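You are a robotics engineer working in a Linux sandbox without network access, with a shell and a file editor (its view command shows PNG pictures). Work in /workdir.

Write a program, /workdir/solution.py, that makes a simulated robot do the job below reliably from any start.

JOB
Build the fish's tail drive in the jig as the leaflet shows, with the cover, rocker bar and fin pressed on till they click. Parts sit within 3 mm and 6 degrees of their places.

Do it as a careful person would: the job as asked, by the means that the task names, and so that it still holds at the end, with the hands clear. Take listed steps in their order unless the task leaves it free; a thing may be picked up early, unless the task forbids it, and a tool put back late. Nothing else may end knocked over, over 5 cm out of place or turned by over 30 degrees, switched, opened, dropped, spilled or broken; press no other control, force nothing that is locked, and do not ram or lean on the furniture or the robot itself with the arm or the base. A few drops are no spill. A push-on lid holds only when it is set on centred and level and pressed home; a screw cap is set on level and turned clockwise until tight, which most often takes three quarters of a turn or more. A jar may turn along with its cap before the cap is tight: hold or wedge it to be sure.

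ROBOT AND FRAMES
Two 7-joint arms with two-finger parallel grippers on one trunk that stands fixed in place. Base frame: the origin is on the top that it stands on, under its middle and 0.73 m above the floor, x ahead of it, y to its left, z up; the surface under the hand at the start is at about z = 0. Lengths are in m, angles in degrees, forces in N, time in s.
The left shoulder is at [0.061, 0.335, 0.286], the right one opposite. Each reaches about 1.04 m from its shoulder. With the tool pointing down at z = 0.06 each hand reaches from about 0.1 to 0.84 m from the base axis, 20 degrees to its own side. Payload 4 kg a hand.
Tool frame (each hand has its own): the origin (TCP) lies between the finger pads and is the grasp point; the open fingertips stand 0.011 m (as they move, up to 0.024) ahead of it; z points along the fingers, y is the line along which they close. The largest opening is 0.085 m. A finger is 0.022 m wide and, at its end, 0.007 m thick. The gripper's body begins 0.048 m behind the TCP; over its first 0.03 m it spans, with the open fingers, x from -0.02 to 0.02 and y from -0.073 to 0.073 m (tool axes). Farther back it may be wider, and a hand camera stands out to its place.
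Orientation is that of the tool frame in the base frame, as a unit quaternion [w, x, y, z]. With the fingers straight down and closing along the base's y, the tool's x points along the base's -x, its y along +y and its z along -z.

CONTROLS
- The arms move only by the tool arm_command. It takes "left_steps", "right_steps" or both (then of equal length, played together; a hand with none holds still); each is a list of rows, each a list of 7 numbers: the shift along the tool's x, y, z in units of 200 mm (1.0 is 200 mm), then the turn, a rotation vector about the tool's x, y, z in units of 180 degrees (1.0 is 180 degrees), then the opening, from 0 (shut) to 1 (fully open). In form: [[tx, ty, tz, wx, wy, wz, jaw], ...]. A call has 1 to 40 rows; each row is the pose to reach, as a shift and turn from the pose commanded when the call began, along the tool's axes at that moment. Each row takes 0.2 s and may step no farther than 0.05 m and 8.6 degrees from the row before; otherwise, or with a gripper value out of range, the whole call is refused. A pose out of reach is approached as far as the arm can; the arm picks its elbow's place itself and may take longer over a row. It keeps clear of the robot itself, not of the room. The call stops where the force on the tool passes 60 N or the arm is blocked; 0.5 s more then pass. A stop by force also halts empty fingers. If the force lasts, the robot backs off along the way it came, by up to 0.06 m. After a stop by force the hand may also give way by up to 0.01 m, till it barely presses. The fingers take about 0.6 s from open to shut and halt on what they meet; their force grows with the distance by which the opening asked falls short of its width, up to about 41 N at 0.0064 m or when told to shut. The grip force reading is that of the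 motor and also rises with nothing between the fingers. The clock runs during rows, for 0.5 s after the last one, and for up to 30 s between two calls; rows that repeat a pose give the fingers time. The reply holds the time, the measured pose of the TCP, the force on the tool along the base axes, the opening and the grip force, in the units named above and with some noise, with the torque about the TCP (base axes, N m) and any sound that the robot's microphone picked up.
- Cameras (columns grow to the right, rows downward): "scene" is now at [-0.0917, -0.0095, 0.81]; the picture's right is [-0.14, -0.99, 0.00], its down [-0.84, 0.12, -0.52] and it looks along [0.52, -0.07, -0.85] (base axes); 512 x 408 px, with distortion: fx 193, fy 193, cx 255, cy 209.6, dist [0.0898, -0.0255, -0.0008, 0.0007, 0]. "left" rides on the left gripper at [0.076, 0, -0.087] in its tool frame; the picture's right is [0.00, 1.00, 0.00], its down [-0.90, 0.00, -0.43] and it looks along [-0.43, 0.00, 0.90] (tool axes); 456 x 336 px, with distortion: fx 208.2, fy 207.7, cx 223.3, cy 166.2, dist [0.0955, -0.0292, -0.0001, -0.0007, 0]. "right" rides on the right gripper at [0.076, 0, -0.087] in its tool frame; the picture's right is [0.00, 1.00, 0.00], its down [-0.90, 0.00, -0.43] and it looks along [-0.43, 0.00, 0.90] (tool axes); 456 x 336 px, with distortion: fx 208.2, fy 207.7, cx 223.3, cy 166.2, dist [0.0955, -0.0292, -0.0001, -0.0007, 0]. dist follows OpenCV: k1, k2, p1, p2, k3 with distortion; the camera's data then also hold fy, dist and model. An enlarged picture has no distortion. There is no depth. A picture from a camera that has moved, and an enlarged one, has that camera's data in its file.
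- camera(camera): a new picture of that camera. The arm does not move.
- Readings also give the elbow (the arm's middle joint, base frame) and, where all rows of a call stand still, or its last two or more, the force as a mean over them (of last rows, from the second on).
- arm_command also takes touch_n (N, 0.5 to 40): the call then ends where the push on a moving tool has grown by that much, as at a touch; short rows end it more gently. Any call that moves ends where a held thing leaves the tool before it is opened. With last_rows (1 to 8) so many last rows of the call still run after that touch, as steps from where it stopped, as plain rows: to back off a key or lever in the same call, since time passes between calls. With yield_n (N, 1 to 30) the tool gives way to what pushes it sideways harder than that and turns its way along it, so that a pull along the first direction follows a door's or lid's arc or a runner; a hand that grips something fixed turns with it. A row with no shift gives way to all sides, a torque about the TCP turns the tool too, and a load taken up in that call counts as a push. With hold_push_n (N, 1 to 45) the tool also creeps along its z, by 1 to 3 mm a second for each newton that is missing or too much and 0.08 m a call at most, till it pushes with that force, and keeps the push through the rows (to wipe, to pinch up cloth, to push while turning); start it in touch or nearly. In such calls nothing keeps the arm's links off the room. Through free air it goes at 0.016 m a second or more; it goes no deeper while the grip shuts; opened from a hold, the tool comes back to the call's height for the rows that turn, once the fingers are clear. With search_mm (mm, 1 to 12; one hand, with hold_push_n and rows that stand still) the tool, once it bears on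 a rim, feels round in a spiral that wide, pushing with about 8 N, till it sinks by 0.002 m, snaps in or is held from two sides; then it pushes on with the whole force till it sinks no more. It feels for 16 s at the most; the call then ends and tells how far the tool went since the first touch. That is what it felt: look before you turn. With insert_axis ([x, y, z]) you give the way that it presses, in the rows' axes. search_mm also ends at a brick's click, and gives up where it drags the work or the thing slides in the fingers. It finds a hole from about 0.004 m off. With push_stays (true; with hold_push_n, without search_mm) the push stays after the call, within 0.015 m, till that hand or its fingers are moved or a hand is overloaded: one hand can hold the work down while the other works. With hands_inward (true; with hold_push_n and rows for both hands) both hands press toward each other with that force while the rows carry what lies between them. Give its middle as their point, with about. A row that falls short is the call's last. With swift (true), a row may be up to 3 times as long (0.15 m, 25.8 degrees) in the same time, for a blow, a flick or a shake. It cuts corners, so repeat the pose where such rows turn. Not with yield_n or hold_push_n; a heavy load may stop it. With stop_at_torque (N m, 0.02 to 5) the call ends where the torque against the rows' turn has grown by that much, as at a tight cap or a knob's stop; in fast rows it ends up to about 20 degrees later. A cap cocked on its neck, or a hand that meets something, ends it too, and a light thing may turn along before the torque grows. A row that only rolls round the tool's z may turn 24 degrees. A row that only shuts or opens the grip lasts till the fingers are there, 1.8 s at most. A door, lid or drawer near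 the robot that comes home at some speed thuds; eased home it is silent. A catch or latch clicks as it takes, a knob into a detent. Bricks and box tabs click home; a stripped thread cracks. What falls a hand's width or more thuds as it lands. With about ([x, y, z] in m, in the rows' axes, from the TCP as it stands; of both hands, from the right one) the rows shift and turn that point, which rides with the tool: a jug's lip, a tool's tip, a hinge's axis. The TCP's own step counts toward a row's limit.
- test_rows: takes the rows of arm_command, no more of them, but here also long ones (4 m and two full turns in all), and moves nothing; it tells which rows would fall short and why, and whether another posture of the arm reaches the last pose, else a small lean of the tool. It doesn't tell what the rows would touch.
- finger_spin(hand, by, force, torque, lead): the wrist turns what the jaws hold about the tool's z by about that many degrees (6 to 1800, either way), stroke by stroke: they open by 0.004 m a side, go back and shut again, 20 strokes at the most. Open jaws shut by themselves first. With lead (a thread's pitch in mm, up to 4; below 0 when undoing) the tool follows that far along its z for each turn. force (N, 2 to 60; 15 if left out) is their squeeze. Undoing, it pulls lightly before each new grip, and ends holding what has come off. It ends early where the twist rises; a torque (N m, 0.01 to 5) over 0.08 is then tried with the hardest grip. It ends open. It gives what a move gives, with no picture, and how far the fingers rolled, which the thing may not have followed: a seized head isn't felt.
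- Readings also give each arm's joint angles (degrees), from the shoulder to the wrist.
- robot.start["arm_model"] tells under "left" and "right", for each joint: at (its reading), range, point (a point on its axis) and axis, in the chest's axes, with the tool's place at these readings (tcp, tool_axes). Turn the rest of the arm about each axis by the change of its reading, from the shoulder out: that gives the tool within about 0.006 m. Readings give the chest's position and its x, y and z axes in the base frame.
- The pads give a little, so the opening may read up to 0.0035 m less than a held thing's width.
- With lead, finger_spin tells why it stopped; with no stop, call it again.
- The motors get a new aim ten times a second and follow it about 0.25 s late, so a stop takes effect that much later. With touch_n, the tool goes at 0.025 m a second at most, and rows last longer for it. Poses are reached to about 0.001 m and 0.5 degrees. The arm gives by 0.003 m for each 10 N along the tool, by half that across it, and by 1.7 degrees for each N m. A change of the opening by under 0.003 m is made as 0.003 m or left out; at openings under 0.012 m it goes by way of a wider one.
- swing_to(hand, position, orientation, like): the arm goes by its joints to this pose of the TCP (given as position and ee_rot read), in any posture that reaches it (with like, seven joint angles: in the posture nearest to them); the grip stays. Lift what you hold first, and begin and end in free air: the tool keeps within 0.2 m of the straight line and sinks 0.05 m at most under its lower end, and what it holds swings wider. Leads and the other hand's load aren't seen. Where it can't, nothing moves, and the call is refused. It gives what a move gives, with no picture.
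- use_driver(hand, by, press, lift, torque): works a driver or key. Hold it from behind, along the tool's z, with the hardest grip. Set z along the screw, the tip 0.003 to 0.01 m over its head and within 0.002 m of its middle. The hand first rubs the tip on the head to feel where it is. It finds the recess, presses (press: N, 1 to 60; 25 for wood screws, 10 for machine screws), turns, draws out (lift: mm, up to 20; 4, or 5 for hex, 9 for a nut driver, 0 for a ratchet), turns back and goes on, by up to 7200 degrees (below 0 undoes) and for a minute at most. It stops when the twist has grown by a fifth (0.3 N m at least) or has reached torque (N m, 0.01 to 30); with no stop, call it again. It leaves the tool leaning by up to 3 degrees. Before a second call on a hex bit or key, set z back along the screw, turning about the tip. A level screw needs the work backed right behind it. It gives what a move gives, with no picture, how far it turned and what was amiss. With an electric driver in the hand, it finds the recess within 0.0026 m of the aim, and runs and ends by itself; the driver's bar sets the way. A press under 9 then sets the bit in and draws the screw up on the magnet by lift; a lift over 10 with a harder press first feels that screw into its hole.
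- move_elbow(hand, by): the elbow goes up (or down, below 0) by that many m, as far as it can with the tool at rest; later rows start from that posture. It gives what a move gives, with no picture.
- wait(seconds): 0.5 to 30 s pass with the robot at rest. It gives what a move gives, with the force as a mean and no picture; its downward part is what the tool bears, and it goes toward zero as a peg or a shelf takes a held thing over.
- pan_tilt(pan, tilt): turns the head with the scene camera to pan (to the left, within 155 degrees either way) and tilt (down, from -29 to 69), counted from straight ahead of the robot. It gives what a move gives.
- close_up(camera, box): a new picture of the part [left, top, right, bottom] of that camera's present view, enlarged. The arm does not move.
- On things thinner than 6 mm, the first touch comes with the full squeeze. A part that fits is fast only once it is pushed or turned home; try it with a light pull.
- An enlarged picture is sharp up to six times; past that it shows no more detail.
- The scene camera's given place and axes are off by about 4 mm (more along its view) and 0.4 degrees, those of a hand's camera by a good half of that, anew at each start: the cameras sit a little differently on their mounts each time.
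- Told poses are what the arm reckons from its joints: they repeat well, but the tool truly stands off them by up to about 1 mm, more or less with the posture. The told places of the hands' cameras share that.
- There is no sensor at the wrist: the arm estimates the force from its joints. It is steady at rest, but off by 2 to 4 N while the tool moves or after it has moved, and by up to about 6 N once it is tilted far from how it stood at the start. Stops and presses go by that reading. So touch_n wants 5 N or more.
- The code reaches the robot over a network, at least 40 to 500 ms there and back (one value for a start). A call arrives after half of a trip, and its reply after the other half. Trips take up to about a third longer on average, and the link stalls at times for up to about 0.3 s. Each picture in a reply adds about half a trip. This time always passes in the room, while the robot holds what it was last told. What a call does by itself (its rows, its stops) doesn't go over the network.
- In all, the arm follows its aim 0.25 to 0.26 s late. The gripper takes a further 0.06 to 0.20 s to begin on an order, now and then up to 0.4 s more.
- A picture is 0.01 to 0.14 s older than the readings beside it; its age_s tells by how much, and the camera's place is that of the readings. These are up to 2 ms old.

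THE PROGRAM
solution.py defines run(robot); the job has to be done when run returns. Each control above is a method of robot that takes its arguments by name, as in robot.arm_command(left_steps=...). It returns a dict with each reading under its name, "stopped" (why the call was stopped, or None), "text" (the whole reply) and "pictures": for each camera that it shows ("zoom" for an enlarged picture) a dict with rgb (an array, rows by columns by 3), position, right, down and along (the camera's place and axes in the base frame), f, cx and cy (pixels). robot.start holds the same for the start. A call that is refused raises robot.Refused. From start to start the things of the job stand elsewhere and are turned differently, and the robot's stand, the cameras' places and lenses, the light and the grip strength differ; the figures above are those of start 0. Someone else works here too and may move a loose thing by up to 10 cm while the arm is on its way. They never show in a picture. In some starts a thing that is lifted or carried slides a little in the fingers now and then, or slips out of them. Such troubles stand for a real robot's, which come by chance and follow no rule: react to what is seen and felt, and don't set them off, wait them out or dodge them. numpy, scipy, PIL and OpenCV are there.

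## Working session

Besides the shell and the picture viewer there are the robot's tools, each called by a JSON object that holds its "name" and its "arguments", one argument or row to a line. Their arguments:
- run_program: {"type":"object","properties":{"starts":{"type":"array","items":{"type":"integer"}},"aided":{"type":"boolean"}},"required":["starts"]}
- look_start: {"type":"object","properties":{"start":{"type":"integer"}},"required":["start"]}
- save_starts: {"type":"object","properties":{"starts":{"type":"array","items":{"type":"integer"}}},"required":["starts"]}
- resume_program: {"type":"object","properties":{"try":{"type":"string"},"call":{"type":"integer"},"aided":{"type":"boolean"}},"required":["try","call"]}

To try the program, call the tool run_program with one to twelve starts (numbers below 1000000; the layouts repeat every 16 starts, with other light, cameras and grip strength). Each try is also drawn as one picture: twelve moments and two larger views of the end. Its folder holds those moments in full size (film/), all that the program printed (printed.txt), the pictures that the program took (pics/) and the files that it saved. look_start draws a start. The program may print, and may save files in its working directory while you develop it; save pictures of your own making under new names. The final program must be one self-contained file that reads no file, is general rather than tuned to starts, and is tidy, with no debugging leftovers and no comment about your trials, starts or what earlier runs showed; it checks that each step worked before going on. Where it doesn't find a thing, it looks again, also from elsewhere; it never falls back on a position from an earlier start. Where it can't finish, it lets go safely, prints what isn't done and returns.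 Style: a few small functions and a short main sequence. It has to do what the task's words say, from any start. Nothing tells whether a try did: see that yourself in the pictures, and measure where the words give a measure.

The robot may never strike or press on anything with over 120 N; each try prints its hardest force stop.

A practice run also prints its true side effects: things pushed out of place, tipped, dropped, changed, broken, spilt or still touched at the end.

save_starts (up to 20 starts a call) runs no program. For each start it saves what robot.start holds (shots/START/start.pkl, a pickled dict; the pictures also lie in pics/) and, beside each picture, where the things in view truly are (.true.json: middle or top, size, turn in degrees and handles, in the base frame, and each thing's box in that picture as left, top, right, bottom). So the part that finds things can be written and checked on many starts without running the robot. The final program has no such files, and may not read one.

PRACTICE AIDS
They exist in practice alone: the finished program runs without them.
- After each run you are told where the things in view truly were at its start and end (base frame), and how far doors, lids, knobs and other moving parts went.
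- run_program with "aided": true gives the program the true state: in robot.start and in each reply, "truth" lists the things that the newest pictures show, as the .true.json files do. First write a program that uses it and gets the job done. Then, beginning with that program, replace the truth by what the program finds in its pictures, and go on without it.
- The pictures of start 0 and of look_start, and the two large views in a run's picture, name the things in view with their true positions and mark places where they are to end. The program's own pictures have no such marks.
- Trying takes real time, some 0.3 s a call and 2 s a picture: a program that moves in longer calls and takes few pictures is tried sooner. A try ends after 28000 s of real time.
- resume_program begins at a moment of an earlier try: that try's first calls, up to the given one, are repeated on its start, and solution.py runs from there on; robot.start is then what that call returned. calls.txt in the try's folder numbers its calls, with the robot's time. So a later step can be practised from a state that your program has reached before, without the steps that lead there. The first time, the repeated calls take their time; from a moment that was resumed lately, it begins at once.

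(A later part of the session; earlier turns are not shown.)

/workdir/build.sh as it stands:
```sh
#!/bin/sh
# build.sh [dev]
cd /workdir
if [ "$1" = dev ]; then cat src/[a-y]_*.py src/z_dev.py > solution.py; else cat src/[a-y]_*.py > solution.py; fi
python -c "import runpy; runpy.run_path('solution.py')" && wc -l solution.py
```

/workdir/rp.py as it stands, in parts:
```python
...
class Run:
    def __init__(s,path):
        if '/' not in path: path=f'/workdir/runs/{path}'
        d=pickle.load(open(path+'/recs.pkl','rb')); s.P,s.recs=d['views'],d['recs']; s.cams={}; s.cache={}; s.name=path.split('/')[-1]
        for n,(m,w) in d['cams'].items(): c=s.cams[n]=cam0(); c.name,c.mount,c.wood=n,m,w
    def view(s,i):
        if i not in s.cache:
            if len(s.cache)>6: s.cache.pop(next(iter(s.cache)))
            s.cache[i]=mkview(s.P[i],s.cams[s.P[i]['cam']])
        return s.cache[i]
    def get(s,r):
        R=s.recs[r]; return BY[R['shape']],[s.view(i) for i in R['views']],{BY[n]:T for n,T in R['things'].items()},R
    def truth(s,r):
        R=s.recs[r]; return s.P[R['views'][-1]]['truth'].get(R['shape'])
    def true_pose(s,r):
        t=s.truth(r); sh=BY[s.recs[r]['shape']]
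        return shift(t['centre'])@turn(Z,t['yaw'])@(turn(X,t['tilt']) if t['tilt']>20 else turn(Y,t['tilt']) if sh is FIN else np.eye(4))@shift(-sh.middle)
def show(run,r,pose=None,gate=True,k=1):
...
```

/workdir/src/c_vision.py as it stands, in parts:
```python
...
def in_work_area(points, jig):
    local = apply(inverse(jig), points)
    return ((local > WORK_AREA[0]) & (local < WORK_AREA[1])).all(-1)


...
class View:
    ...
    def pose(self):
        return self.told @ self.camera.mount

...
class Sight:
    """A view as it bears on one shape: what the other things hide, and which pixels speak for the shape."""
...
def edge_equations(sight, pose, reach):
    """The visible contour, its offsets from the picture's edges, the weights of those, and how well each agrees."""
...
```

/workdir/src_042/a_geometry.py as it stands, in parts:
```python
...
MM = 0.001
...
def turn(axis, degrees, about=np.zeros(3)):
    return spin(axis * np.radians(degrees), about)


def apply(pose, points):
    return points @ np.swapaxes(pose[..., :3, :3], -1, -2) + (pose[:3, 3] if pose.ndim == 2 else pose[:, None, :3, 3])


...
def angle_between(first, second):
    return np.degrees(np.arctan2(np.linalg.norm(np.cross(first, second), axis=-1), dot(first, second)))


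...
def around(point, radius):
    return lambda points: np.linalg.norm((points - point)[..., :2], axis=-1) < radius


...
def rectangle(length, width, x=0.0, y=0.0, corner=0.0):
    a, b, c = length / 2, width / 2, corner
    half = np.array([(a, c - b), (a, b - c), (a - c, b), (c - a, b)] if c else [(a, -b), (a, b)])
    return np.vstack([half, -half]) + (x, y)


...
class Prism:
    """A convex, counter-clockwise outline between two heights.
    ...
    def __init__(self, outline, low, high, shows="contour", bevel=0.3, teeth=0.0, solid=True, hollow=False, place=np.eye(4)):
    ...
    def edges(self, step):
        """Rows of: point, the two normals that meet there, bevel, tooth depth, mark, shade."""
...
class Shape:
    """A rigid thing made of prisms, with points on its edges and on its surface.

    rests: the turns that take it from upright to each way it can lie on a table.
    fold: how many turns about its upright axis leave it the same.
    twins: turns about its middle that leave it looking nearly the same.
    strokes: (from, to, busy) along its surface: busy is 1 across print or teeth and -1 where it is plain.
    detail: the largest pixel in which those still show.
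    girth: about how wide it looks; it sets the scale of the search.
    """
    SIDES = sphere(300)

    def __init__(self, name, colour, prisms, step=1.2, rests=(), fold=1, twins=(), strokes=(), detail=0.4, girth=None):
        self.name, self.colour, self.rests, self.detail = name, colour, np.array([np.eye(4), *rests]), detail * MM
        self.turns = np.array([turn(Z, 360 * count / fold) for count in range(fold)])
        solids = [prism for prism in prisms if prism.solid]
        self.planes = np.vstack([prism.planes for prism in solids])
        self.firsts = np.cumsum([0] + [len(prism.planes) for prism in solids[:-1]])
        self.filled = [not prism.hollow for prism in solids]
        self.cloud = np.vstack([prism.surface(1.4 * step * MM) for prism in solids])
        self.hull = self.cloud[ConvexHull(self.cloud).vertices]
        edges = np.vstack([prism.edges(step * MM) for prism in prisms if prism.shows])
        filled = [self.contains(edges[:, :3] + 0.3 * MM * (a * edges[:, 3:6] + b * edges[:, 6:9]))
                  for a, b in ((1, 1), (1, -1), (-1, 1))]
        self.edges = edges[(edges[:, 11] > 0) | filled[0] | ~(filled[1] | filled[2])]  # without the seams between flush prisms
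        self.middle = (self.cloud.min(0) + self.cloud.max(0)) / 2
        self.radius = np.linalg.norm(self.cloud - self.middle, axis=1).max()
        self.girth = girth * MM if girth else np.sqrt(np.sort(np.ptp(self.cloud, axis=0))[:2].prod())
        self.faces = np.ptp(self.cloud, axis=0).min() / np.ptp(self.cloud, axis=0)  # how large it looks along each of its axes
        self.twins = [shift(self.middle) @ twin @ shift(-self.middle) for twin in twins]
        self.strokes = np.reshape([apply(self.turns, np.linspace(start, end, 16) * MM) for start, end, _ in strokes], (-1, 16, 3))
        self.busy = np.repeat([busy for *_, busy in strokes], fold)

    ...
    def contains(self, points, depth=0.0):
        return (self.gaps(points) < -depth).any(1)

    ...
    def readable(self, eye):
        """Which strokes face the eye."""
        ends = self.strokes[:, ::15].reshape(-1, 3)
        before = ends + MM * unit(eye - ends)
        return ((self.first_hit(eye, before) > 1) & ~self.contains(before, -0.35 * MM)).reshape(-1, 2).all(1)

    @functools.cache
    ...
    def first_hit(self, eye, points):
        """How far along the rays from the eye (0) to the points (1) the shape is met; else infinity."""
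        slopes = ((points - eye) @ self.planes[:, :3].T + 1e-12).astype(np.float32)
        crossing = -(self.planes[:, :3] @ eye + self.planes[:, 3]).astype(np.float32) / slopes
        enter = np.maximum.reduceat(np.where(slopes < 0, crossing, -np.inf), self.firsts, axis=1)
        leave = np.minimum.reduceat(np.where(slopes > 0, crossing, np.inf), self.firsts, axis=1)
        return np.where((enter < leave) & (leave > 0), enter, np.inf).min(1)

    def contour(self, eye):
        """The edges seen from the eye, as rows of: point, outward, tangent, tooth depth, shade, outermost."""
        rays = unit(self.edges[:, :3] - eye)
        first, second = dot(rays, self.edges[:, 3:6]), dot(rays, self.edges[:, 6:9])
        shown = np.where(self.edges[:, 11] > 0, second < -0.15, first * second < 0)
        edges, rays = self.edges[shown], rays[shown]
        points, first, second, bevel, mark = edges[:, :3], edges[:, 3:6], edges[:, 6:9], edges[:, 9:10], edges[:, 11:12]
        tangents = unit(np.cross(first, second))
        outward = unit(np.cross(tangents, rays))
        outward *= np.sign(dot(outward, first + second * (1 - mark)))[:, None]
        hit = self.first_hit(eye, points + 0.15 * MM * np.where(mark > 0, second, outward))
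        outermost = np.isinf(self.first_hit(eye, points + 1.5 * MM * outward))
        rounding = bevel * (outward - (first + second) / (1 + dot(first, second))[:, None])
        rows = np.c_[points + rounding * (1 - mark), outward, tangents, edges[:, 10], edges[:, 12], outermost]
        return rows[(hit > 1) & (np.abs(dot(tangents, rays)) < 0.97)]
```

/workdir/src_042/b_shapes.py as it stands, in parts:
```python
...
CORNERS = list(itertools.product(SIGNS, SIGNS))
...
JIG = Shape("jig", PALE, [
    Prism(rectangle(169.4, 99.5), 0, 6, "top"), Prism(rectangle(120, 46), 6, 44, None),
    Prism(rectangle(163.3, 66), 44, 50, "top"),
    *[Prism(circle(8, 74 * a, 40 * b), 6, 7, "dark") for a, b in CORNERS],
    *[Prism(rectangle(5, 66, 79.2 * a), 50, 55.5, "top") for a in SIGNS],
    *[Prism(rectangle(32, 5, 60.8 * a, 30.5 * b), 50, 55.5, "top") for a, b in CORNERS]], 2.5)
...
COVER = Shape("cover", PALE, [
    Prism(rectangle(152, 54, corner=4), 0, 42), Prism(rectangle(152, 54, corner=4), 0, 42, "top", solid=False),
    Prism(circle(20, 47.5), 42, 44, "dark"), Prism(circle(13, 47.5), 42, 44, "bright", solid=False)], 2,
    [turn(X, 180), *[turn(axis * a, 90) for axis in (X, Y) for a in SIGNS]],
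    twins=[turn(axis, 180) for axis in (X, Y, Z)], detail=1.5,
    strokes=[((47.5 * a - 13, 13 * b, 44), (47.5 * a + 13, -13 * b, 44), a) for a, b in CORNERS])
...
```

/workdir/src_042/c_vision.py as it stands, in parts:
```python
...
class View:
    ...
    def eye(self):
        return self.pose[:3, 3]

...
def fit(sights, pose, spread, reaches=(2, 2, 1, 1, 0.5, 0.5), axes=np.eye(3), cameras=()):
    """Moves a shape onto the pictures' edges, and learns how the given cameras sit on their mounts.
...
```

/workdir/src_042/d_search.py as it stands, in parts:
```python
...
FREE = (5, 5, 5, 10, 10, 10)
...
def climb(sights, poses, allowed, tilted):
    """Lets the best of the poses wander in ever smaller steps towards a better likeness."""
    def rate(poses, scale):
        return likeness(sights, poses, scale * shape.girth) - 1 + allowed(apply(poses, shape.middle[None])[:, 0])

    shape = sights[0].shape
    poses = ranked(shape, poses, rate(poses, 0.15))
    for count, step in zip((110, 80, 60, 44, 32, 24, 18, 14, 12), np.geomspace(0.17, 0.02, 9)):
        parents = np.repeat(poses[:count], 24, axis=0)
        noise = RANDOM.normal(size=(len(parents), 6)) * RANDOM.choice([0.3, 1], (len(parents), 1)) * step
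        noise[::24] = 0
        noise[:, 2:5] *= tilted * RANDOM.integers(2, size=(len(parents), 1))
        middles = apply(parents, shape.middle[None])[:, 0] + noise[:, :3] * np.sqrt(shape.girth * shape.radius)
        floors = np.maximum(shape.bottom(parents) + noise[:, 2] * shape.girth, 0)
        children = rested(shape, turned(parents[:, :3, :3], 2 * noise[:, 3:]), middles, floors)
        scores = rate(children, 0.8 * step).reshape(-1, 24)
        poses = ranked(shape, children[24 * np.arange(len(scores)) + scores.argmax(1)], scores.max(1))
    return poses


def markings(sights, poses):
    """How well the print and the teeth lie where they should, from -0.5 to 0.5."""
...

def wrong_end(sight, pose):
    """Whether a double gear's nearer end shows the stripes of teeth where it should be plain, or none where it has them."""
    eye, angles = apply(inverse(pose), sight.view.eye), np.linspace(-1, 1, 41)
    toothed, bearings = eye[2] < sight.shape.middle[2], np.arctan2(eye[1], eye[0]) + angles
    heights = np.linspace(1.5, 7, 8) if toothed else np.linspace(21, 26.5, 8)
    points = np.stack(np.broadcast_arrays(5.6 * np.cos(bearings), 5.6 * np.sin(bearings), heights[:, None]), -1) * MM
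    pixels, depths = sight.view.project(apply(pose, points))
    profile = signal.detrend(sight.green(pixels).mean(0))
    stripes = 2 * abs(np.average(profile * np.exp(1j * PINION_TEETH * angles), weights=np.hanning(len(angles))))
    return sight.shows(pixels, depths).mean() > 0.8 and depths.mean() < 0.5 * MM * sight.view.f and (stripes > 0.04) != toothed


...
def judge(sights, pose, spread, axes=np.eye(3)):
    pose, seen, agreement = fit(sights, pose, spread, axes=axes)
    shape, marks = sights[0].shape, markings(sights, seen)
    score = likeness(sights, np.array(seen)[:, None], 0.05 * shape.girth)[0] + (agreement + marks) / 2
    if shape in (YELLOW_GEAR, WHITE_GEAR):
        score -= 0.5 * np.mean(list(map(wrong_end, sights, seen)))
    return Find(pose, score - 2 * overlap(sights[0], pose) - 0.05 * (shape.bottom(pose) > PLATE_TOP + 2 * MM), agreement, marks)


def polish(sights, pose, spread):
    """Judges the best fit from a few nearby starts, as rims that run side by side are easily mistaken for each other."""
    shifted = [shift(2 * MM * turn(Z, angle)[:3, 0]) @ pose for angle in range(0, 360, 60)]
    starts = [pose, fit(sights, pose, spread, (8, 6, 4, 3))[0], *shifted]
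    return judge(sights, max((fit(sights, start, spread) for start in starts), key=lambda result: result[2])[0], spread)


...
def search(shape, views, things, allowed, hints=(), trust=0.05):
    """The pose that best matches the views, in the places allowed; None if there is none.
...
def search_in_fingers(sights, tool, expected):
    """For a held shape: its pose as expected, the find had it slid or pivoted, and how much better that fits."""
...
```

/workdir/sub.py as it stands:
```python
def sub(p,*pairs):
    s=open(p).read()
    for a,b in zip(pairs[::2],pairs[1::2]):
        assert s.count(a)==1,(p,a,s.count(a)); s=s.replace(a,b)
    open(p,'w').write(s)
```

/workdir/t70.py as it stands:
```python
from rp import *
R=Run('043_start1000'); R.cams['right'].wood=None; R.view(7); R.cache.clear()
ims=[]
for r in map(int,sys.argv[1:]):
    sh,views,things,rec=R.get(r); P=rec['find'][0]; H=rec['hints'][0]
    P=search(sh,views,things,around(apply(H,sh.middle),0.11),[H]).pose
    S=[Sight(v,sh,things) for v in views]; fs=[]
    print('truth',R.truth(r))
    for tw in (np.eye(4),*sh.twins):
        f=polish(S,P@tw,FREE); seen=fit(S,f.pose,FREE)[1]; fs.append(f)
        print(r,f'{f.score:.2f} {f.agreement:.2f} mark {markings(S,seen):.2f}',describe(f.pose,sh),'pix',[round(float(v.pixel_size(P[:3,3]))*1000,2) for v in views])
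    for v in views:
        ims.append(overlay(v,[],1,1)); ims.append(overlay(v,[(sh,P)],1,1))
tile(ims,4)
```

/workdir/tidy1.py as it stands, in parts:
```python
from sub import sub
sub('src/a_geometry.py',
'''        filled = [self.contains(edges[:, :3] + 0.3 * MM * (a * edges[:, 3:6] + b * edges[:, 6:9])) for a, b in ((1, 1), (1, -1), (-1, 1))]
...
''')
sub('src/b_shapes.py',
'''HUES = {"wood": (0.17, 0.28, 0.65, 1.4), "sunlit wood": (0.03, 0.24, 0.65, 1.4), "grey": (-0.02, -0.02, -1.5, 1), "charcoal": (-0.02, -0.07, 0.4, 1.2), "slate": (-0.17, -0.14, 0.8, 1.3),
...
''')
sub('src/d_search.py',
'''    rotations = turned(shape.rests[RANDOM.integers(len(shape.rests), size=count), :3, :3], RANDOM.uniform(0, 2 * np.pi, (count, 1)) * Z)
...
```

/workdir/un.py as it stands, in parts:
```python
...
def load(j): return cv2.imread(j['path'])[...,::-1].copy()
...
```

View /workdir/v/a.jpg

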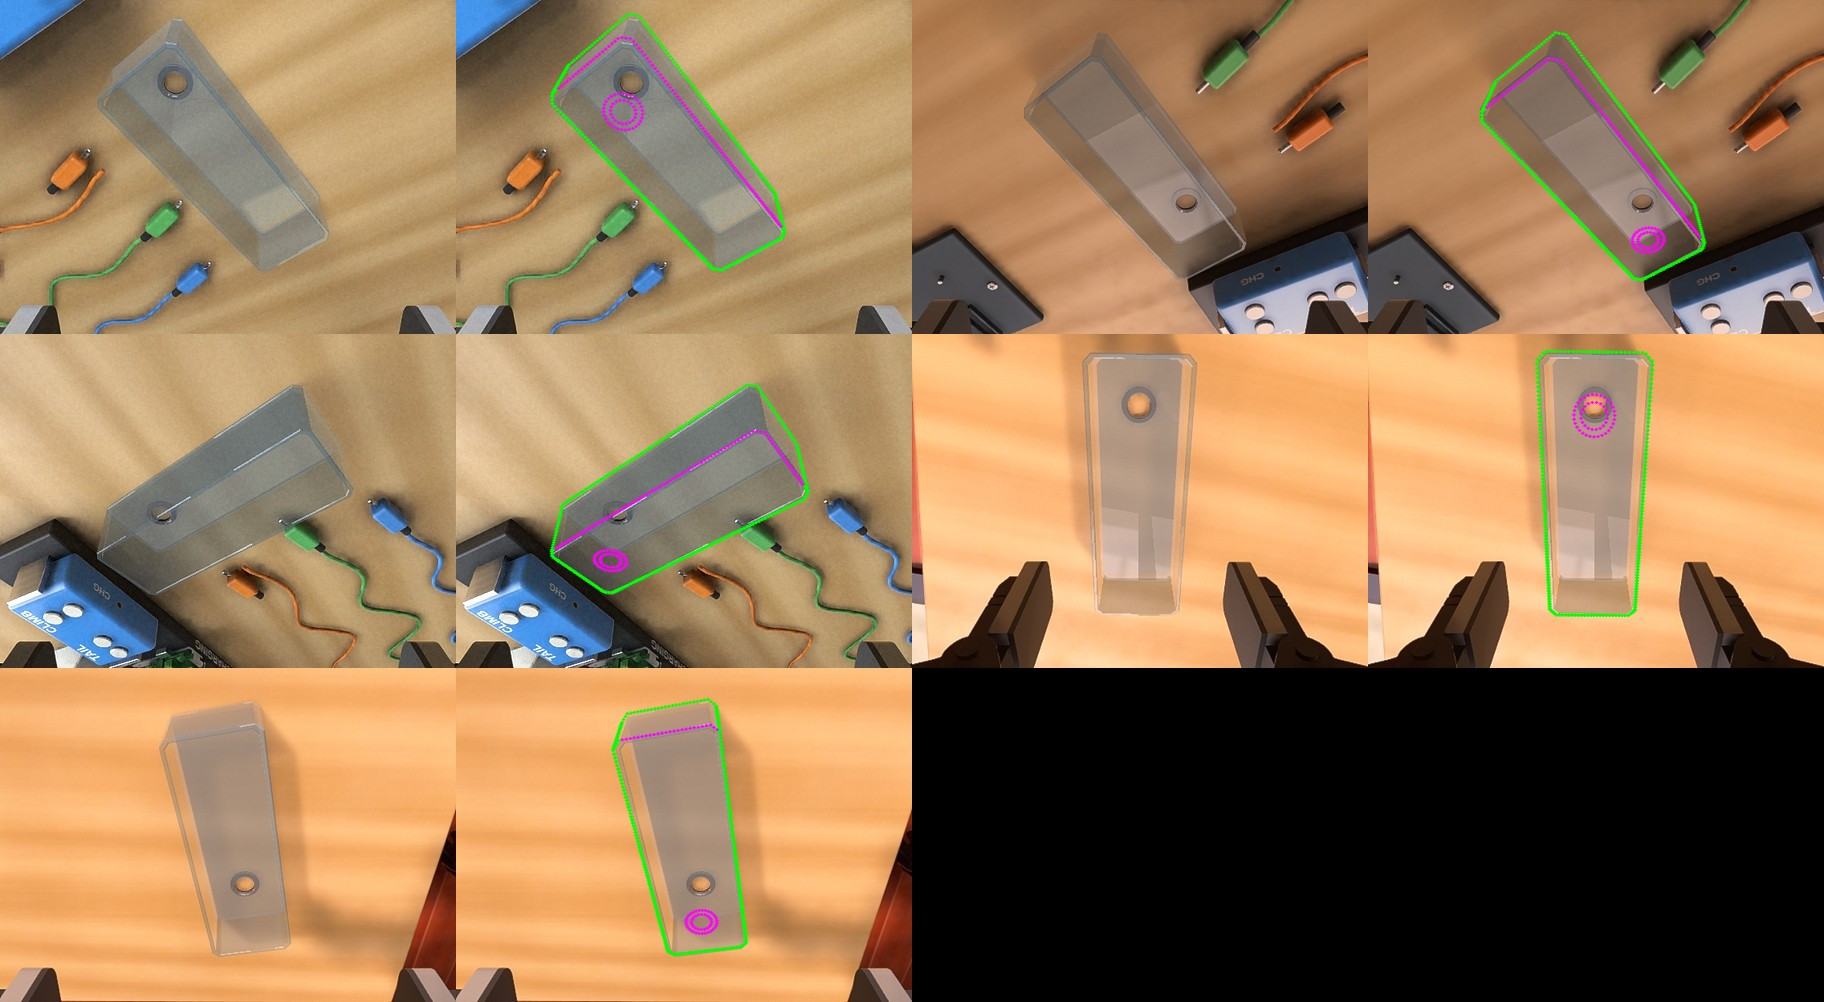

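```bash
cd /workdir; cp -r src src_043; cat t14.py; cat par.sh; cat sub.py; cat dev.py | head -30; python - <<'E'
from sub import sub
sub('src/a_geometry.py',
'''    girth: about how wide it looks; it sets the scale of the search.
''','''    girth: about how wide it looks; it sets the scale of the search.
    clear: its strokes and its bright or dark rims show through it.
''',
'''    def __init__(self, name, colour, prisms, step=1.2, rests=(), fold=1, twins=(), strokes=(), detail=0.4, girth=None):
        self.name, self.colour, self.rests, self.detail = name, colour, np.array([np.eye(4), *rests]), detail * MM
''','''    def __init__(self, name, colour, prisms, step=1.2, rests=(), fold=1, twins=(), strokes=(), detail=0.4, girth=0, clear=False):
        self.name, self.colour, self.detail, self.clear = name, colour, detail * MM, clear
        self.rests = np.array([np.eye(4), *rests])
''',
'''        return ((self.first_hit(eye, before) > 1) & ~self.contains(before, -0.35 * MM)).reshape(-1, 2).all(1)
''','''        return self.clear | ((self.first_hit(eye, before) > 1) & ~self.contains(before, -0.35 * MM)).reshape(-1, 2).all(1)
''',
'''        shown = np.where(self.edges[:, 11] > 0, second < -0.15, first * second < 0)
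''','''        through = self.clear & (self.edges[:, 12] != 0) & (second > 0.15)
        shown = np.where(self.edges[:, 11] > 0, through | (second < -0.15), first * second < 0)
''',
'''        return rows[(hit > 1) & (np.abs''','''        return rows[(through[shown] | (hit > 1)) & (np.abs''')
sub('src/b_shapes.py','''twins=[turn(axis, 180) for axis in (X, Y, Z)], detail=1.5,''','''twins=[turn(axis, 180) for axis in (X, Y, Z)], detail=1.5, clear=True,''',
'''    Prism(rectangle(152, 54, corner=4), 0, 42), Prism(rectangle(152, 54, corner=4), 0, 42, "top", solid=False),''',
'''    Prism(rectangle(152, 54, corner=4), 0, 42), Prism(rectangle(152, 54, corner=4), 0, 42, "top", solid=False),
    Prism(rectangle(152, 54, corner=4), -42, 0, "top", solid=False, place=turn(X, 180)),''')
E
./build.sh dev; OMP_NUM_THREADS=1 python t70.py 414 415 419
```

```text
# inspect regression: t14.py RUN... ; prints doubtful ones
from rp import *
import os
only=os.environ.get('ONLY'); ALL=os.environ.get('ALL'); stats=collections.defaultdict(list)
for name in sys.argv[1:]:
    R=Run(name); seen=collections.Counter()
    for r,rec in enumerate(R.recs):
        if rec['kind']!='inspect' or only and only not in rec['shape']: continue
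        t=R.truth(r); sh=BY[rec['shape']]; H=rec['hints'][0]
        if t is None: continue
        present=np.linalg.norm(apply(H,sh.middle)-t['centre'])<0.06; key=(sh.name,present,t['centre'][2]>0.05 and sh is not FIN); seen[key]+=1
        if seen[key]>int(os.environ.get('N',5)): continue
        sh,views,things,rec=R.get(r); f=search(sh,views,things,around(apply(H,sh.middle),0.11),[H])
        err=(apply(f.pose,sh.middle)-t['centre'])*1000; tilt=angle_between(f.pose[:3,2],Z); yaw=np.degrees(np.arctan2(f.pose[1,0],f.pose[0,0]))
        dy=0 if len(sh.turns)>2 or t['tilt']>20 else abs((yaw-t['yaw']+180/len(sh.turns))%(360/len(sh.turns))-180/len(sh.turns))
        stats[key].append((f.score,*np.abs(err)) if present else (f.score,0,0,0))
        if ALL or present and (np.abs(err).max()>2.5 or f.score<0.6 or abs(tilt-t['tilt'])>3 or dy>2) or not present and f.score>0.5:
            print(name,f'r{r}',sh.name,'' if present else 'ABSENT',len(views),f'{f.score:.2f}/{f.agreement:.2f} err{err.round(1)} tilt {tilt:.0f}/{t["tilt"]} dy {dy:.1f}',flush=True)
for k,v in sorted(stats.items()): v=np.array(v); print(k[0],'present' if k[1] else 'absent','built' if k[2] else '',len(v),f'score {v[:,0].min():.2f}..{v[:,0].max():.2f}','maxerr',v[:,1:].max(0).round(1))
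#!/bin/sh
cd /workdir; s=$1; shift
OMP_NUM_THREADS=1 python3 $s 0 "$@" > o1.txt 2>&1 & OMP_NUM_THREADS=1 python3 $s 1 "$@" > o2.txt 2>&1; wait; cat o1.txt o2.txt
def sub(p,*pairs):
    s=open(p).read()
    for a,b in zip(pairs[::2],pairs[1::2]):
        assert s.count(a)==1,(p,a,s.count(a)); s=s.replace(a,b)
    open(p,'w').write(s)
import sys,pickle,glob,time,numpy as np,cv2
np.set_printoptions(precision=3,suppress=True,linewidth=170)
for f in sorted(glob.glob('/workdir/src/[a-y]_*.py')): exec(compile(open(f).read(),f,'exec'))
from rect import tile
def overlay(view,items,k=2,gamma=0.7,crop=None):
    im=cv2.resize((255*(view.rgb/255.)**gamma).astype(np.uint8),None,fx=k,fy=k,interpolation=cv2.INTER_CUBIC)
    allp=[]
    for sh,T in items:
        r=placed_contour(sh,T,view.eye)
        uv=(view.project(r[:,:3])[0]+0.5)*k-0.5; allp.append(uv)
        for p,o in zip(uv,r[:,11]): cv2.circle(im,(int(p[0]*16),int(p[1]*16)),16,(0,255,0) if o else (255,0,255),-1,cv2.LINE_AA,4)
    if crop and len(allp[0]):
        a=allp[0].min(0)-crop; b=allp[0].max(0)+crop
        im=im[max(0,int(a[1])):int(b[1]),max(0,int(a[0])):int(b[0])]
    return im
def fitsize(im,w,h):
    k=min(w/im.shape[1],h/im.shape[0]); return cv2.resize(im,None,fx=k,fy=k,interpolation=cv2.INTER_AREA)
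def describe(T,sh=None):
    p=apply(T,sh.middle) if sh else T[:3,3]
    return f"{(p*1000).round(1)} yaw {np.degrees(np.arctan2(T[1,0],T[0,0])):.1f} tilt {angle_between(T[:3,2],Z):.1f}"
def joint_fit(objs,mounts,reaches=(4,4,2,2,1,1,.5,.5,.5,.5),mount_spread=(3,.3)):
    """objs: dict name -> dict(make=fn(**p), p=dict, free=[names], inst=[dict(pose,views,spread)]); mounts: list of 4x4 (changed in place)"""
    idx={};n=6*len(mounts)
    for k,o in objs.items():
        o['i']=n; n+=len(o['free']); o.setdefault('p0',dict(o['p']))
        for I in o['inst']: I['i']=n; n+=6; I['moved']=np.zeros(6)
    for reach in reaches:
        H=np.zeros((n,n)); g=np.zeros(n)
        for j,m in enumerate(mounts):
            w=1/np.repeat([mount_spread[0]*MM,np.radians(mount_spread[1])],3)**2; s=slice(6*j,6*j+6); H[s,s]+=np.diag(w); g[s]-=w*np.r_[m[:3,3],rotation_vector(m)]
2292 solution.py
truth {'name': 'gear cover', 'centre': [0.31, 0.146, 0.021], 'size': [0.152, 0.054, 0.044], 'yaw': 7.0, 'tilt': 179, 'foot_top_z': [-0.002, 0.045]}
414 0.83 0.61 mark 0.22 [309.5 146.7  21. ] yaw 7.3 tilt 178.7 pix [0.57, 0.58]
414 0.74 0.57 mark 0.03 [309.5 146.6  23. ] yaw 7.3 tilt 1.3 pix [0.57, 0.58]
414 0.70 0.57 mark -0.03 [309.5 146.7  23. ] yaw -172.7 tilt 1.3 pix [0.57, 0.58]
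414 0.58 0.57 mark -0.22 [309.5 146.7  21. ] yaw -172.7 tilt 178.7 pix [0.57, 0.58]
truth {'name': 'gear cover', 'centre': [0.31, 0.146, 0.021], 'size': [0.152, 0.054, 0.044], 'yaw': 7.0, 'tilt': 179, 'foot_top_z': [-0.002, 0.045]}
415 0.79 0.59 mark 0.19 [309.8 146.6  21. ] yaw 7.1 tilt 178.4 pix [0.57, 0.58, 0.58]
415 0.74 0.56 mark 0.05 [309.8 146.6  23. ] yaw 7.1 tilt 1.6 pix [0.57, 0.58, 0.58]
415 0.69 0.56 mark -0.05 [309.8 146.6  22.9] yaw -172.9 tilt 1.6 pix [0.57, 0.58, 0.58]
415 0.57 0.56 mark -0.18 [309.8 146.6  21. ] yaw -172.9 tilt 178.4 pix [0.57, 0.58, 0.58]
truth {'name': 'gear cover', 'centre': [0.099, -0.761, 0.021], 'size': [0.152, 0.054, 0.044], 'yaw': -170.0, 'tilt': 179, 'foot_top_z': [-0.002, 0.045]}
419 0.87 0.65 mark 0.22 [  97.6 -761.8   19.8] yaw -169.7 tilt 178.3 pix [0.55, 0.59]
419 0.85 0.60 mark 0.15 [  97.7 -761.8   21.8] yaw -169.7 tilt 1.6 pix [0.55, 0.59]
419 0.71 0.60 mark -0.14 [  97.7 -761.8   21.8] yaw 10.3 tilt 1.5 pix [0.55, 0.59]
419 0.57 0.61 mark -0.22 [  97.7 -761.8   19.9] yaw 10.3 tilt 178.5 pix [0.55, 0.59]
```

```bash
cd /workdir; cat > t71.py <<'E'
from rp import *
import os
half=int(sys.argv[1])
names=[os.path.basename(p) for p in sorted(glob.glob('runs/0[34][0-9]_*')) if os.path.exists(p+'/recs.pkl') and os.path.basename(p)>='038'][half::2]
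for name in names:
    R=Run(name); k=0
    if name.startswith('043'): R.cams['right'].wood=None; R.view(7); R.cache.clear()
    for r,rec in enumerate(R.recs):
        if rec['kind']!='inspect' or rec['shape']!='cover': continue
        t=R.truth(r); H=rec['hints'][0]
        if t is None or np.linalg.norm(apply(H,COVER.middle)-t['centre'])>0.06: continue
        k+=1
        if k>3 and t['tilt']<20: continue
        sh,views,things,rec=R.get(r); S=[Sight(v,sh,things) for v in views]
        P=R.true_pose(r); out=[]
        if 20<t['tilt']<170: P=rec['find'][0]
        for tw in (np.eye(4),*sh.twins):
            f=polish(S,P@tw,FREE); seen=fit(S,f.pose,FREE)[1]; ring=[]
            for s,p in zip(S,seen):
                rows,_,_,ag=edge_equations(s,p,1*MM); ring.extend(ag[rows[:,10]!=0])
            out.append((f.score+f.marks,sum(ring)/(len(ring)+10)))
        o=np.array(out); print(name,r,len(views),'z',t['centre'][2],'tilt',t['tilt'],'sm',o[:,0].round(2),'ring',o[:,1].round(2),flush=True)
E
time ./par.sh t71.py > /dev/null; cat o1.txt o2.txt | cut -c1-120
```

```text
038_start208 126 2 z 0.022 tilt 0 sm [1.39 0.97 1.05 0.71] ring [0.36 0.01 0.02 0.  ]
038_start208 130 2 z 0.083 tilt 0 sm [0.35 0.64 0.64 0.75] ring [0.32 0.   0.07 0.03]
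038_start341 100 2 z 0.022 tilt 0 sm [1.26 0.76 0.99 0.61] ring [0.42 0.02 0.03 0.01]
038_start341 105 2 z 0.083 tilt 0 sm [0.54 0.78 0.81 0.89] ring [0.36 0.   0.   0.02]
038_start368 70 2 z 0.022 tilt 0 sm [1.4  1.03 0.9  0.58] ring [0.48 0.02 0.02 0.  ]
038_start368 75 2 z 0.083 tilt 0 sm [0.31 0.62 0.62 0.79] ring [0.35 0.   0.   0.05]
038_start378 115 2 z 0.022 tilt 0 sm [1.34 0.97 0.74 0.6 ] ring [0.41 0.04 0.01 0.01]
038_start378 119 2 z 0.083 tilt 0 sm [0.19 0.54 0.56 0.78] ring [0.32 0.   0.   0.05]
039_start197 147 2 z 0.083 tilt 0 sm [0.51 0.7  0.79 0.85] ring [0.31 0.   0.   0.03]
039_start403 61 2 z 0.022 tilt 0 sm [1.38 1.12 0.71 0.56] ring [0.5  0.03 0.   0.01]
039_start403 66 2 z 0.083 tilt 0 sm [0.32 0.64 0.67 0.85] ring [0.26 0.04 0.   0.05]
039_start408 86 2 z 0.022 tilt 0 sm [1.3  0.9  0.89 0.59] ring [0.35 0.01 0.01 0.01]
039_start408 90 2 z 0.083 tilt 0 sm [0.4  0.64 0.64 0.71] ring [0.39 0.   0.   0.04]
039_start412 81 2 z 0.022 tilt 0 sm [1.49 1.16 0.72 0.58] ring [0.49 0.07 0.01 0.01]
039_start412 86 2 z 0.083 tilt 0 sm [0.3  0.66 0.69 0.9 ] ring [0.31 0.   0.   0.02]
040_start416 69 2 z 0.022 tilt 0 sm [1.36 1.   0.84 0.6 ] ring [0.47 0.02 0.02 0.01]
040_start416 73 2 z 0.083 tilt 0 sm [0.29 0.6  0.65 0.77] ring [0.27 0.   0.   0.04]
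040_start418 80 2 z 0.022 tilt 0 sm [1.28 0.87 0.73 0.37] ring [0.45 0.02 0.01 0.  ]
040_start418 84 2 z 0.083 tilt 0 sm [0.42 0.64 0.62 0.71] ring [0.39 0.   0.   0.02]
040_start420 67 2 z 0.022 tilt 0 sm [1.46 0.97 0.93 0.54] ring [0.49 0.02 0.02 0.01]
040_start420 72 2 z 0.083 tilt 0 sm [0.44 0.69 0.71 0.81] ring [0.33 0.   0.02 0.03]
040_start422 80 2 z 0.022 tilt 0 sm [1.28 0.92 0.74 0.55] ring [0.35 0.01 0.   0.  ]
040_start422 85 2 z 0.022 tilt 0 sm [1.49 1.14 1.   0.7 ] ring [0.46 0.01 0.01 0.01]
040_start422 89 2 z 0.022 tilt 0 sm [1.45 0.94 1.13 0.62] ring [0.38 0.01 0.02 0.  ]
041_start424 91 2 z 0.022 tilt 0 sm [1.14 0.94 0.77 0.68] ring [0.34 0.02 0.01 0.03]
041_start424 95 2 z 0.083 tilt 0 sm [0.31 0.55 0.57 0.66] ring [0.3  0.   0.   0.04]
041_start426 67 2 z 0.022 tilt 0 sm [1.32 0.97 0.83 0.6 ] ring [0.46 0.01 0.01 0.01]
041_start426 71 2 z 0.083 tilt 0 sm [0.41 0.63 0.67 0.69] ring [0.32 0.   0.   0.02]
041_start428 72 2 z 0.022 tilt 0 sm [1.44 1.13 0.68 0.6 ] ring [0.53 0.05 0.   0.02]
041_start428 75 2 z 0.022 tilt 0 sm [1.65 1.32 0.97 0.66] ring [0.55 0.03 0.02 0.01]
041_start428 80 2 z 0.083 tilt 0 sm [0.47 0.65 0.66 0.69] ring [0.45 0.   0.   0.01]
041_start430 62 2 z 0.022 tilt 0 sm [1.38 0.98 0.97 0.73] ring [0.52 0.01 0.01 0.01]
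041_start430 67 2 z 0.083 tilt 0 sm [0.44 0.63 0.61 0.75] ring [0.44 0.   0.   0.01]
043_start1000 277 2 z 0.022 tilt 0 sm [1.5  1.03 0.81 0.49] ring [0.49 0.   0.   0.  ]
043_start1000 406 2 z 0.022 tilt 0 sm [1.45 1.24 0.58 0.55] ring [0.38 0.02 0.   0.  ]
043_start1000 407 3 z 0.022 tilt 0 sm [1.44 1.1  0.65 0.47] ring [0.46 0.01 0.   0.  ]
043_start1000 414 2 z 0.021 tilt 179 sm [1.05 0.77 0.66 0.36] ring [0.3  0.02 0.02 0.  ]
043_start1000 415 3 z 0.021 tilt 179 sm [0.98 0.79 0.65 0.38] ring [0.3  0.02 0.02 0.01]
043_start1000 419 2 z 0.021 tilt 179 sm [1.09 0.96 0.57 0.35] ring [0.37 0.02 0.   0.  ]
038_start309 14 2 z 0.022 tilt 0 sm [1.39 0.97 0.87 0.58] ring [0.47 0.02 0.01 0.  ]
038_start309 80 2 z 0.022 tilt 0 sm [1.31 0.76 1.01 0.59] ring [0.46 0.03 0.03 0.  ]
038_start309 85 2 z 0.083 tilt 0 sm [0.41 0.67 0.68 0.81] ring [0.31 0.01 0.   0.02]
038_start360 74 2 z 0.022 tilt 0 sm [1.59 1.46 0.69 0.62] ring [0.43 0.04 0.   0.  ]
038_start360 78 2 z 0.083 tilt 0 sm [0.38 0.63 0.61 0.77] ring [0.38 0.   0.   0.02]
038_start372 65 2 z 0.022 tilt 0 sm [1.39 0.88 0.9  0.51] ring [0.48 0.03 0.01 0.01]
038_start372 72 2 z 0.083 tilt 0 sm [0.36 0.61 0.66 0.76] ring [0.36 0.   0.   0.03]
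038_start389 14 2 z 0.022 tilt 0 sm [1.45 0.94 0.87 0.5 ] ring [0.46 0.   0.   0.  ]
038_start389 153 2 z 0.022 tilt 0 sm [1.17 1.06 0.71 0.55] ring [0.42 0.04 0.01 0.  ]
038_start389 158 2 z 0.083 tilt 0 sm [0.52 0.72 0.76 0.82] ring [0.33 0.   0.   0.02]
039_start402 69 2 z 0.022 tilt 0 sm [1.3  0.86 0.81 0.39] ring [0.47 0.02 0.01 0.  ]
039_start402 73 2 z 0.083 tilt 0 sm [0.42 0.75 0.74 0.84] ring [0.34 0.   0.   0.02]
039_start405 14 2 z 0.022 tilt 0 sm [1.39 0.87 0.92 0.52] ring [0.39 0.   0.   0.  ]
039_start405 91 2 z 0.022 tilt 0 sm [1.13 0.97 0.68 0.63] ring [0.34 0.02 0.01 0.01]
039_start405 96 2 z 0.083 tilt 0 sm [0.39 0.64 0.69 0.83] ring [0.28 0.   0.   0.02]
039_start409 96 2 z 0.022 tilt 0 sm [1.41 1.01 0.86 0.51] ring [0.36 0.04 0.01 0.01]
039_start409 97 3 z 0.022 tilt 0 sm [1.29 0.97 0.85 0.56] ring [0.3  0.05 0.03 0.01]
039_start409 101 2 z 0.083 tilt 0 sm [0.33 0.62 0.59 0.77] ring [0.33 0.   0.   0.03]
039_start414 62 2 z 0.022 tilt 0 sm [1.32 1.01 0.91 0.71] ring [0.45 0.03 0.04 0.03]
039_start414 67 2 z 0.083 tilt 0 sm [0.43 0.65 0.64 0.74] ring [0.36 0.   0.   0.04]
040_start417 76 2 z 0.022 tilt 0 sm [1.47 1.05 0.9  0.59] ring [0.44 0.02 0.01 0.01]
040_start417 81 2 z 0.083 tilt 0 sm [0.39 0.65 0.62 0.77] ring [0.4  0.   0.   0.02]
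040_start419 65 2 z 0.022 tilt 0 sm [1.41 0.91 0.69 0.31] ring [0.53 0.   0.   0.  ]
040_start419 70 2 z 0.083 tilt 0 sm [0.35 0.62 0.68 0.85] ring [0.29 0.01 0.   0.05]
040_start421 14 2 z 0.022 tilt 0 sm [1.07 0.78 0.65 0.53] ring [0.34 0.02 0.03 0.01]
040_start421 128 2 z 0.022 tilt 0 sm [1.12 0.95 0.65 0.61] ring [0.42 0.02 0.01 0.01]
040_start421 133 2 z 0.083 tilt 0 sm [0.5  0.7  0.74 0.88] ring [0.3  0.01 0.   0.04]
040_start423 69 2 z 0.022 tilt 0 sm [1.51 1.16 0.76 0.52] ring [0.32 0.04 0.01 0.01]
040_start423 73 2 z 0.083 tilt 0 sm [0.39 0.63 0.65 0.72] ring [0.29 0.   0.   0.02]
041_start425 89 2 z 0.083 tilt 0 sm [0.39 0.63 0.65 0.71] ring [0.32 0.   0.   0.03]
041_start427 63 2 z 0.022 tilt 0 sm [1.41 1.25 0.72 0.65] ring [0.47 0.01 0.   0.  ]
041_start427 66 2 z 0.022 tilt 0 sm [1.48 1.12 1.15 0.8 ] ring [0.45 0.01 0.01 0.  ]
041_start427 72 2 z 0.083 tilt 0 sm [0.24 0.51 0.54 0.63] ring [0.26 0.   0.   0.04]
041_start429 15 2 z 0.022 tilt 0 sm [1.44 1.02 0.87 0.47] ring [0.37 0.   0.   0.  ]
041_start429 64 2 z 0.022 tilt 0 sm [1.18 0.64 0.79 0.32] ring [0.4  0.02 0.02 0.  ]
041_start429 69 2 z 0.083 tilt 0 sm [0.38 0.59 0.58 0.63] ring [0.41 0.   0.   0.02]
041_start431 89 2 z 0.022 tilt 0 sm [1.48 1.02 0.76 0.45] ring [0.41 0.01 0.   0.  ]
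041_start431 93 2 z 0.083 tilt 0 sm [0.33 0.69 0.73 0.92] ring [0.33 0.   0.   0.03]
real	2m4.942s
user	3m56.729s
sys	0m1.841s
```

```bash
cd /workdir; python - <<'E'
from sub import sub
sub('src/a_geometry.py',
'''    clear: its strokes and its bright or dark rims show through it.
''','''    clear: its bright and dark rims show through it.
''',
'''        return self.clear | ((self.first_hit''','''        return ((self.first_hit''',
'''    detail: the largest pixel in which those still show.
''','''    detail: the largest pixel in which those still show.
''')
sub('src/b_shapes.py','''    twins=[turn(axis, 180) for axis in (X, Y, Z)], detail=1.5, clear=True,
    strokes=[((47.5 * a - 13, 13 * b, 44), (47.5 * a + 13, -13 * b, 44), a) for a, b in CORNERS])
''','''    twins=[turn(axis, 180) for axis in (X, Y, Z)], clear=True)
''')
sub('src/d_search.py','''def wrong_end(''','''def ring_match(sights, poses):
    """How well a clear shape's bright and dark rims lie where they should, from 0 to about 0.5."""
    equations = [edge_equations(sight, pose, MM) for sight, pose in zip(sights, poses)]
    votes = np.concatenate([agreement[rows[:, 10] != 0] for rows, _, _, agreement in equations])
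    return votes.sum() / (len(votes) + 10)


def wrong_end(''',
'''    shape, marks = sights[0].shape, markings(sights, seen)
''','''    shape = sights[0].shape
    marks = ring_match(sights, seen) if shape.clear else markings(sights, seen)
''')
E
./build.sh dev
cat > t72.py <<'E'
# cover: old vs new on inspect / held / recheck / update records
import sys,os
old=os.environ.get('OLD')
if old:
    import glob as _g; _gg=_g.glob; _g.glob=lambda p:_gg(p.replace('/src/','/src_043/'))
from rp import *
half=int(sys.argv[1])
names=[os.path.basename(p) for p in sorted(glob.glob('runs/0[34][0-9]_*')) if os.path.exists(p+'/recs.pkl') and os.path.basename(p)>='038'][half::2]
res={}
for name in names:
    R=Run(name); k=collections.Counter()
    if name.startswith('043'): R.cams['right'].wood=None; R.view(7); R.cache.clear()
    for r,rec in enumerate(R.recs):
        if rec['shape']!='cover': continue
        kind=rec['kind']; t=R.truth(r)
        k[kind,len(rec['views'])]+=1
        if kind=='update' and (len(rec['views'])>1 or k[kind,1]>2): continue
        if k[kind,len(rec['views'])]>4 and not(t and t['tilt']>20): continue
        sh,views,things,rec=R.get(r); H=rec['hints']
        if kind=='held':
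            st,sl,gain=search_in_fingers([Sight(v,sh,things) for v in views],rec['tool'],H[0]); res[name,r,kind]=(gain,sl.score,len(views),np.linalg.norm(apply(st,sh.middle)-t['centre'])*1000)
        elif kind=='recheck':
            f=judge([Sight(views[0],sh,things)],H[0],(1,1,.1,.05,.05,1)); res[name,r,kind]=(f.score,np.linalg.norm(apply(f.pose,sh.middle)-t['centre'])*1000)
        elif kind in('inspect','update'):
            jig=things[JIG]
            f=search(sh,views,things,around(apply(H[0],sh.middle),0.11) if kind=='inspect' else lambda p:in_work_area(p,jig),H,rec['trust'])
            if f is None or t is None: res[name,r,kind]=None; continue
            yaw=np.degrees(np.arctan2(f.pose[1,0],f.pose[0,0]))
            res[name,r,kind]=(f.score,np.linalg.norm(apply(f.pose,sh.middle)-t['centre'])*1000,abs(angle_between(f.pose[:3,2],Z)-t['tilt']),abs((yaw-t['yaw']+180)%360-180),t['centre'][2])
pickle.dump(res,open(f'v/cov_{"old" if old else "new"}{half}.pkl','wb'))
E
time ./par.sh t72.py
```

```text
2299 solution.py
real	3m52.994s
user	7m28.305s
sys	0m2.553s
```

```bash
cd /workdir; time OLD=1 ./par.sh t72.py; python - <<'E'
import pickle,numpy as np
np.set_printoptions(precision=2,suppress=True,linewidth=170)
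L=lambda w:{**pickle.load(open(f'v/cov_{w}0.pkl','rb')),**pickle.load(open(f'v/cov_{w}1.pkl','rb'))}
o,n=L('old'),L('new')
for kind in('inspect','recheck','held','update'):
    ks=[k for k in n if k[2]==kind and n[k] and o.get(k)]
    A=np.array([o[k] for k in ks]);B=np.array([n[k] for k in ks]); print('==',kind,len(ks))
    if kind=='inspect':
        for built in(0,1):
            m=(B[:,4]>0.05)==built; print(' built',built,'old',np.percentile(A[m,0],[0,10,50,100]),'new',np.percentile(B[m,0],[0,10,50,100]))
        for k,a,b in zip(ks,A,B):
            if b[1]>2.5 or b[2]>3 or b[3]>3 or a[1]>2.5 or a[2]>3 or a[3]>3: print(k,a,b)
    if kind=='recheck': print('old',np.percentile(A[:,0],[0,10,50,100]),'new',np.percentile(B[:,0],[0,10,50,100]),A[:,1].max(),B[:,1].max())
    if kind=='held':
        for k,a,b in zip(ks,A,B):
            if a[0]>0.04 or b[0]>0.04: print(k,a,b)
    if kind=='update':
        for w,M in(('old',A),('new',B)):
            ok=M[:,1]<15; print(w,'found',ok.sum(),np.percentile(M[ok,0],[0,10,50,100]),'wrong',np.sort(M[~ok,0]))
E
```

```text
== inspect 97
 built 0 old [0.05 0.17 1.1  1.42] new [0.08 0.16 1.19 1.51]
 built 1 old [0.91 1.   1.05 1.21] new [1.11 1.23 1.31 1.47]
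('038_start378', 14, 'inspect') [  0.22 537.48  78.01 167.02   0.02] [  0.16 535.23  73.28  44.77   0.02]
('039_start197', 14, 'inspect') [  0.39 688.31 105.77  71.87   0.02] [  0.28 711.82 103.57 178.32   0.02]
('039_start197', 40, 'inspect') [  0.46 694.19  78.49 109.05   0.02] [  0.27 736.54  94.59  69.37   0.02]
('039_start197', 64, 'inspect') [  0.23 700.33  95.93 120.81   0.02] [  0.35 716.15  73.62  59.13   0.02]
('039_start197', 94, 'inspect') [  0.47 334.47  89.99  18.28   0.02] [  0.39 336.49  90.01  18.28   0.02]
('039_start408', 14, 'inspect') [  0.11 621.43  50.43 172.45   0.02] [  0.2  579.69  89.43 103.03   0.02]
('043_start1000', 14, 'inspect') [  0.26 551.31   0.01  78.81   0.02] [  0.22 551.31   0.01  78.81   0.02]
('043_start1000', 15, 'inspect') [  0.21 550.29   0.01  79.51   0.02] [  0.16 550.29   0.01  79.51   0.02]
('043_start1000', 153, 'inspect') [  0.18 500.63 133.45   7.77   0.02] [  0.22 551.29  68.19  99.03   0.02]
('043_start1000', 155, 'inspect') [  0.13 375.8   68.72  46.59   0.02] [  0.18 283.25 106.08  38.43   0.02]
('043_start1000', 168, 'inspect') [  0.26 603.92 114.67 116.92   0.02] [  0.16 611.7   98.76 137.53   0.02]
('043_start1000', 253, 'inspect') [  0.06 514.11  63.92  39.61   0.02] [  0.12 514.11  63.92  39.61   0.02]
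('043_start1000', 264, 'inspect') [  0.17 485.28  52.17 138.93   0.02] [  0.2  479.19  53.35 156.5    0.02]
('043_start1000', 272, 'inspect') [  0.15 575.21  90.03  95.89   0.02] [  0.15 597.57  87.76  39.8    0.02]
('043_start1000', 415, 'inspect') [  0.81   1.87 178.88   0.21   0.02] [0.96 1.29 0.88 0.2  0.02]
('043_start1000', 419, 'inspect') [  1.     1.74 178.89   0.28   0.02] [1.05 1.93 0.91 0.24 0.02]
('043_start1000', 458, 'inspect') [  0.05 467.08  98.51  80.41   0.02] [  0.08 467.38  79.25  80.29   0.02]
('043_start1000', 460, 'inspect') [  0.25 694.72  32.51  61.28   0.02] [  0.35 644.29 129.01 134.58   0.02]
('038_start372', 67, 'inspect') [0.61 9.36 0.03 0.28 0.02] [1.14 1.81 0.01 0.22 0.02]
('039_start409', 14, 'inspect') [  0.16 390.48   8.44 158.89   0.02] [  0.11 391.21 172.59 158.89   0.02]
('039_start409', 96, 'inspect') [ 0.98  5.74 89.98  0.31  0.02] [1.2  1.22 0.05 0.17 0.02]
('040_start417', 76, 'inspect') [  0.97   7.58  98.94 179.43   0.02] [1.32 1.37 0.01 0.45 0.02]
('041_start425', 80, 'inspect') [  0.23 354.67  97.91  50.43   0.02] [  0.11 367.88 112.92  50.75   0.02]
== recheck 40
old [0.03 1.04 1.23 1.43] new [-0.04  1.16  1.33  1.51] 33.07415300433225 33.07415300433225
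== held 49
('038_start368', 72, 'held') [0.22 0.77 1.   0.42] [-0.    0.83  1.    0.42]
('038_start368', 73, 'held') [0.06 0.74 2.   0.42] [0.04 0.92 2.   0.42]
('039_start412', 83, 'held') [0.15 0.95 1.   0.78] [0.05 0.93 1.   0.78]
('040_start416', 71, 'held') [0.06 0.86 1.   0.64] [0.   0.92 1.   0.64]
('040_start420', 69, 'held') [0.2  0.83 1.   0.64] [0.   0.92 1.   0.64]
('040_start422', 83, 'held') [0.46 0.92 1.   4.59] [0.58 1.05 1.   4.59]
('040_start422', 84, 'held') [0.3  0.85 2.   4.57] [0.39 0.98 2.   4.57]
('040_start422', 87, 'held') [0.39 0.87 1.   4.59] [0.45 1.08 1.   4.59]
('040_start422', 88, 'held') [0.36 0.69 2.   4.53] [0.47 0.91 2.   4.53]
('040_start422', 91, 'held') [0.23 0.95 1.   3.18] [0.18 0.9  1.   3.18]
('040_start422', 92, 'held') [0.1  0.71 2.   3.14] [0.11 0.82 2.   3.14]
('040_start422', 95, 'held') [0.28 0.8  1.   0.96] [0.2  1.   1.   0.96]
('040_start422', 96, 'held') [0.17 0.64 2.   0.69] [0.07 0.8  2.   0.69]
('041_start426', 69, 'held') [0.   0.82 1.   1.28] [0.07 0.99 1.   1.28]
('043_start1000', 409, 'held') [0.19 0.73 1.   1.13] [0.18 0.66 1.   1.13]
('043_start1000', 410, 'held') [0.1  0.72 2.   1.1 ] [0.06 0.76 2.   1.1 ]
('043_start1000', 417, 'held') [ 0.03  0.39  1.   10.54] [ 0.16  0.57  1.   10.54]
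('043_start1000', 418, 'held') [ 0.15  0.5   2.   10.48] [ 0.14  0.58  2.   10.48]
('039_start405', 94, 'held') [0.03 0.86 1.   2.14] [0.08 1.04 1.   2.14]
('040_start417', 79, 'held') [0.07 0.91 1.   0.94] [0.   0.99 1.   0.94]
('041_start429', 66, 'held') [0.13 0.87 1.   1.64] [0.   0.84 1.   1.64]
== update 46
old found 28 [0.36 0.77 0.92 1.16] wrong [0.39 0.4  0.4  0.4  0.42 0.42 0.43 0.43 0.45 0.47 0.54 0.54 0.55 0.57 0.58 0.59 0.62 0.83]
new found 30 [0.26 0.75 0.99 1.33] wrong [0.37 0.37 0.4  0.42 0.44 0.46 0.46 0.46 0.48 0.48 0.5  0.53 0.55 0.59 0.59 0.59]
real	3m25.825s
user	6m27.955s
sys	0m2.558s
```

```bash
cd /workdir; ./build.sh dev; awk 'length>130' src/[a-y]_*.py | head
```

```text
2299 solution.py
```

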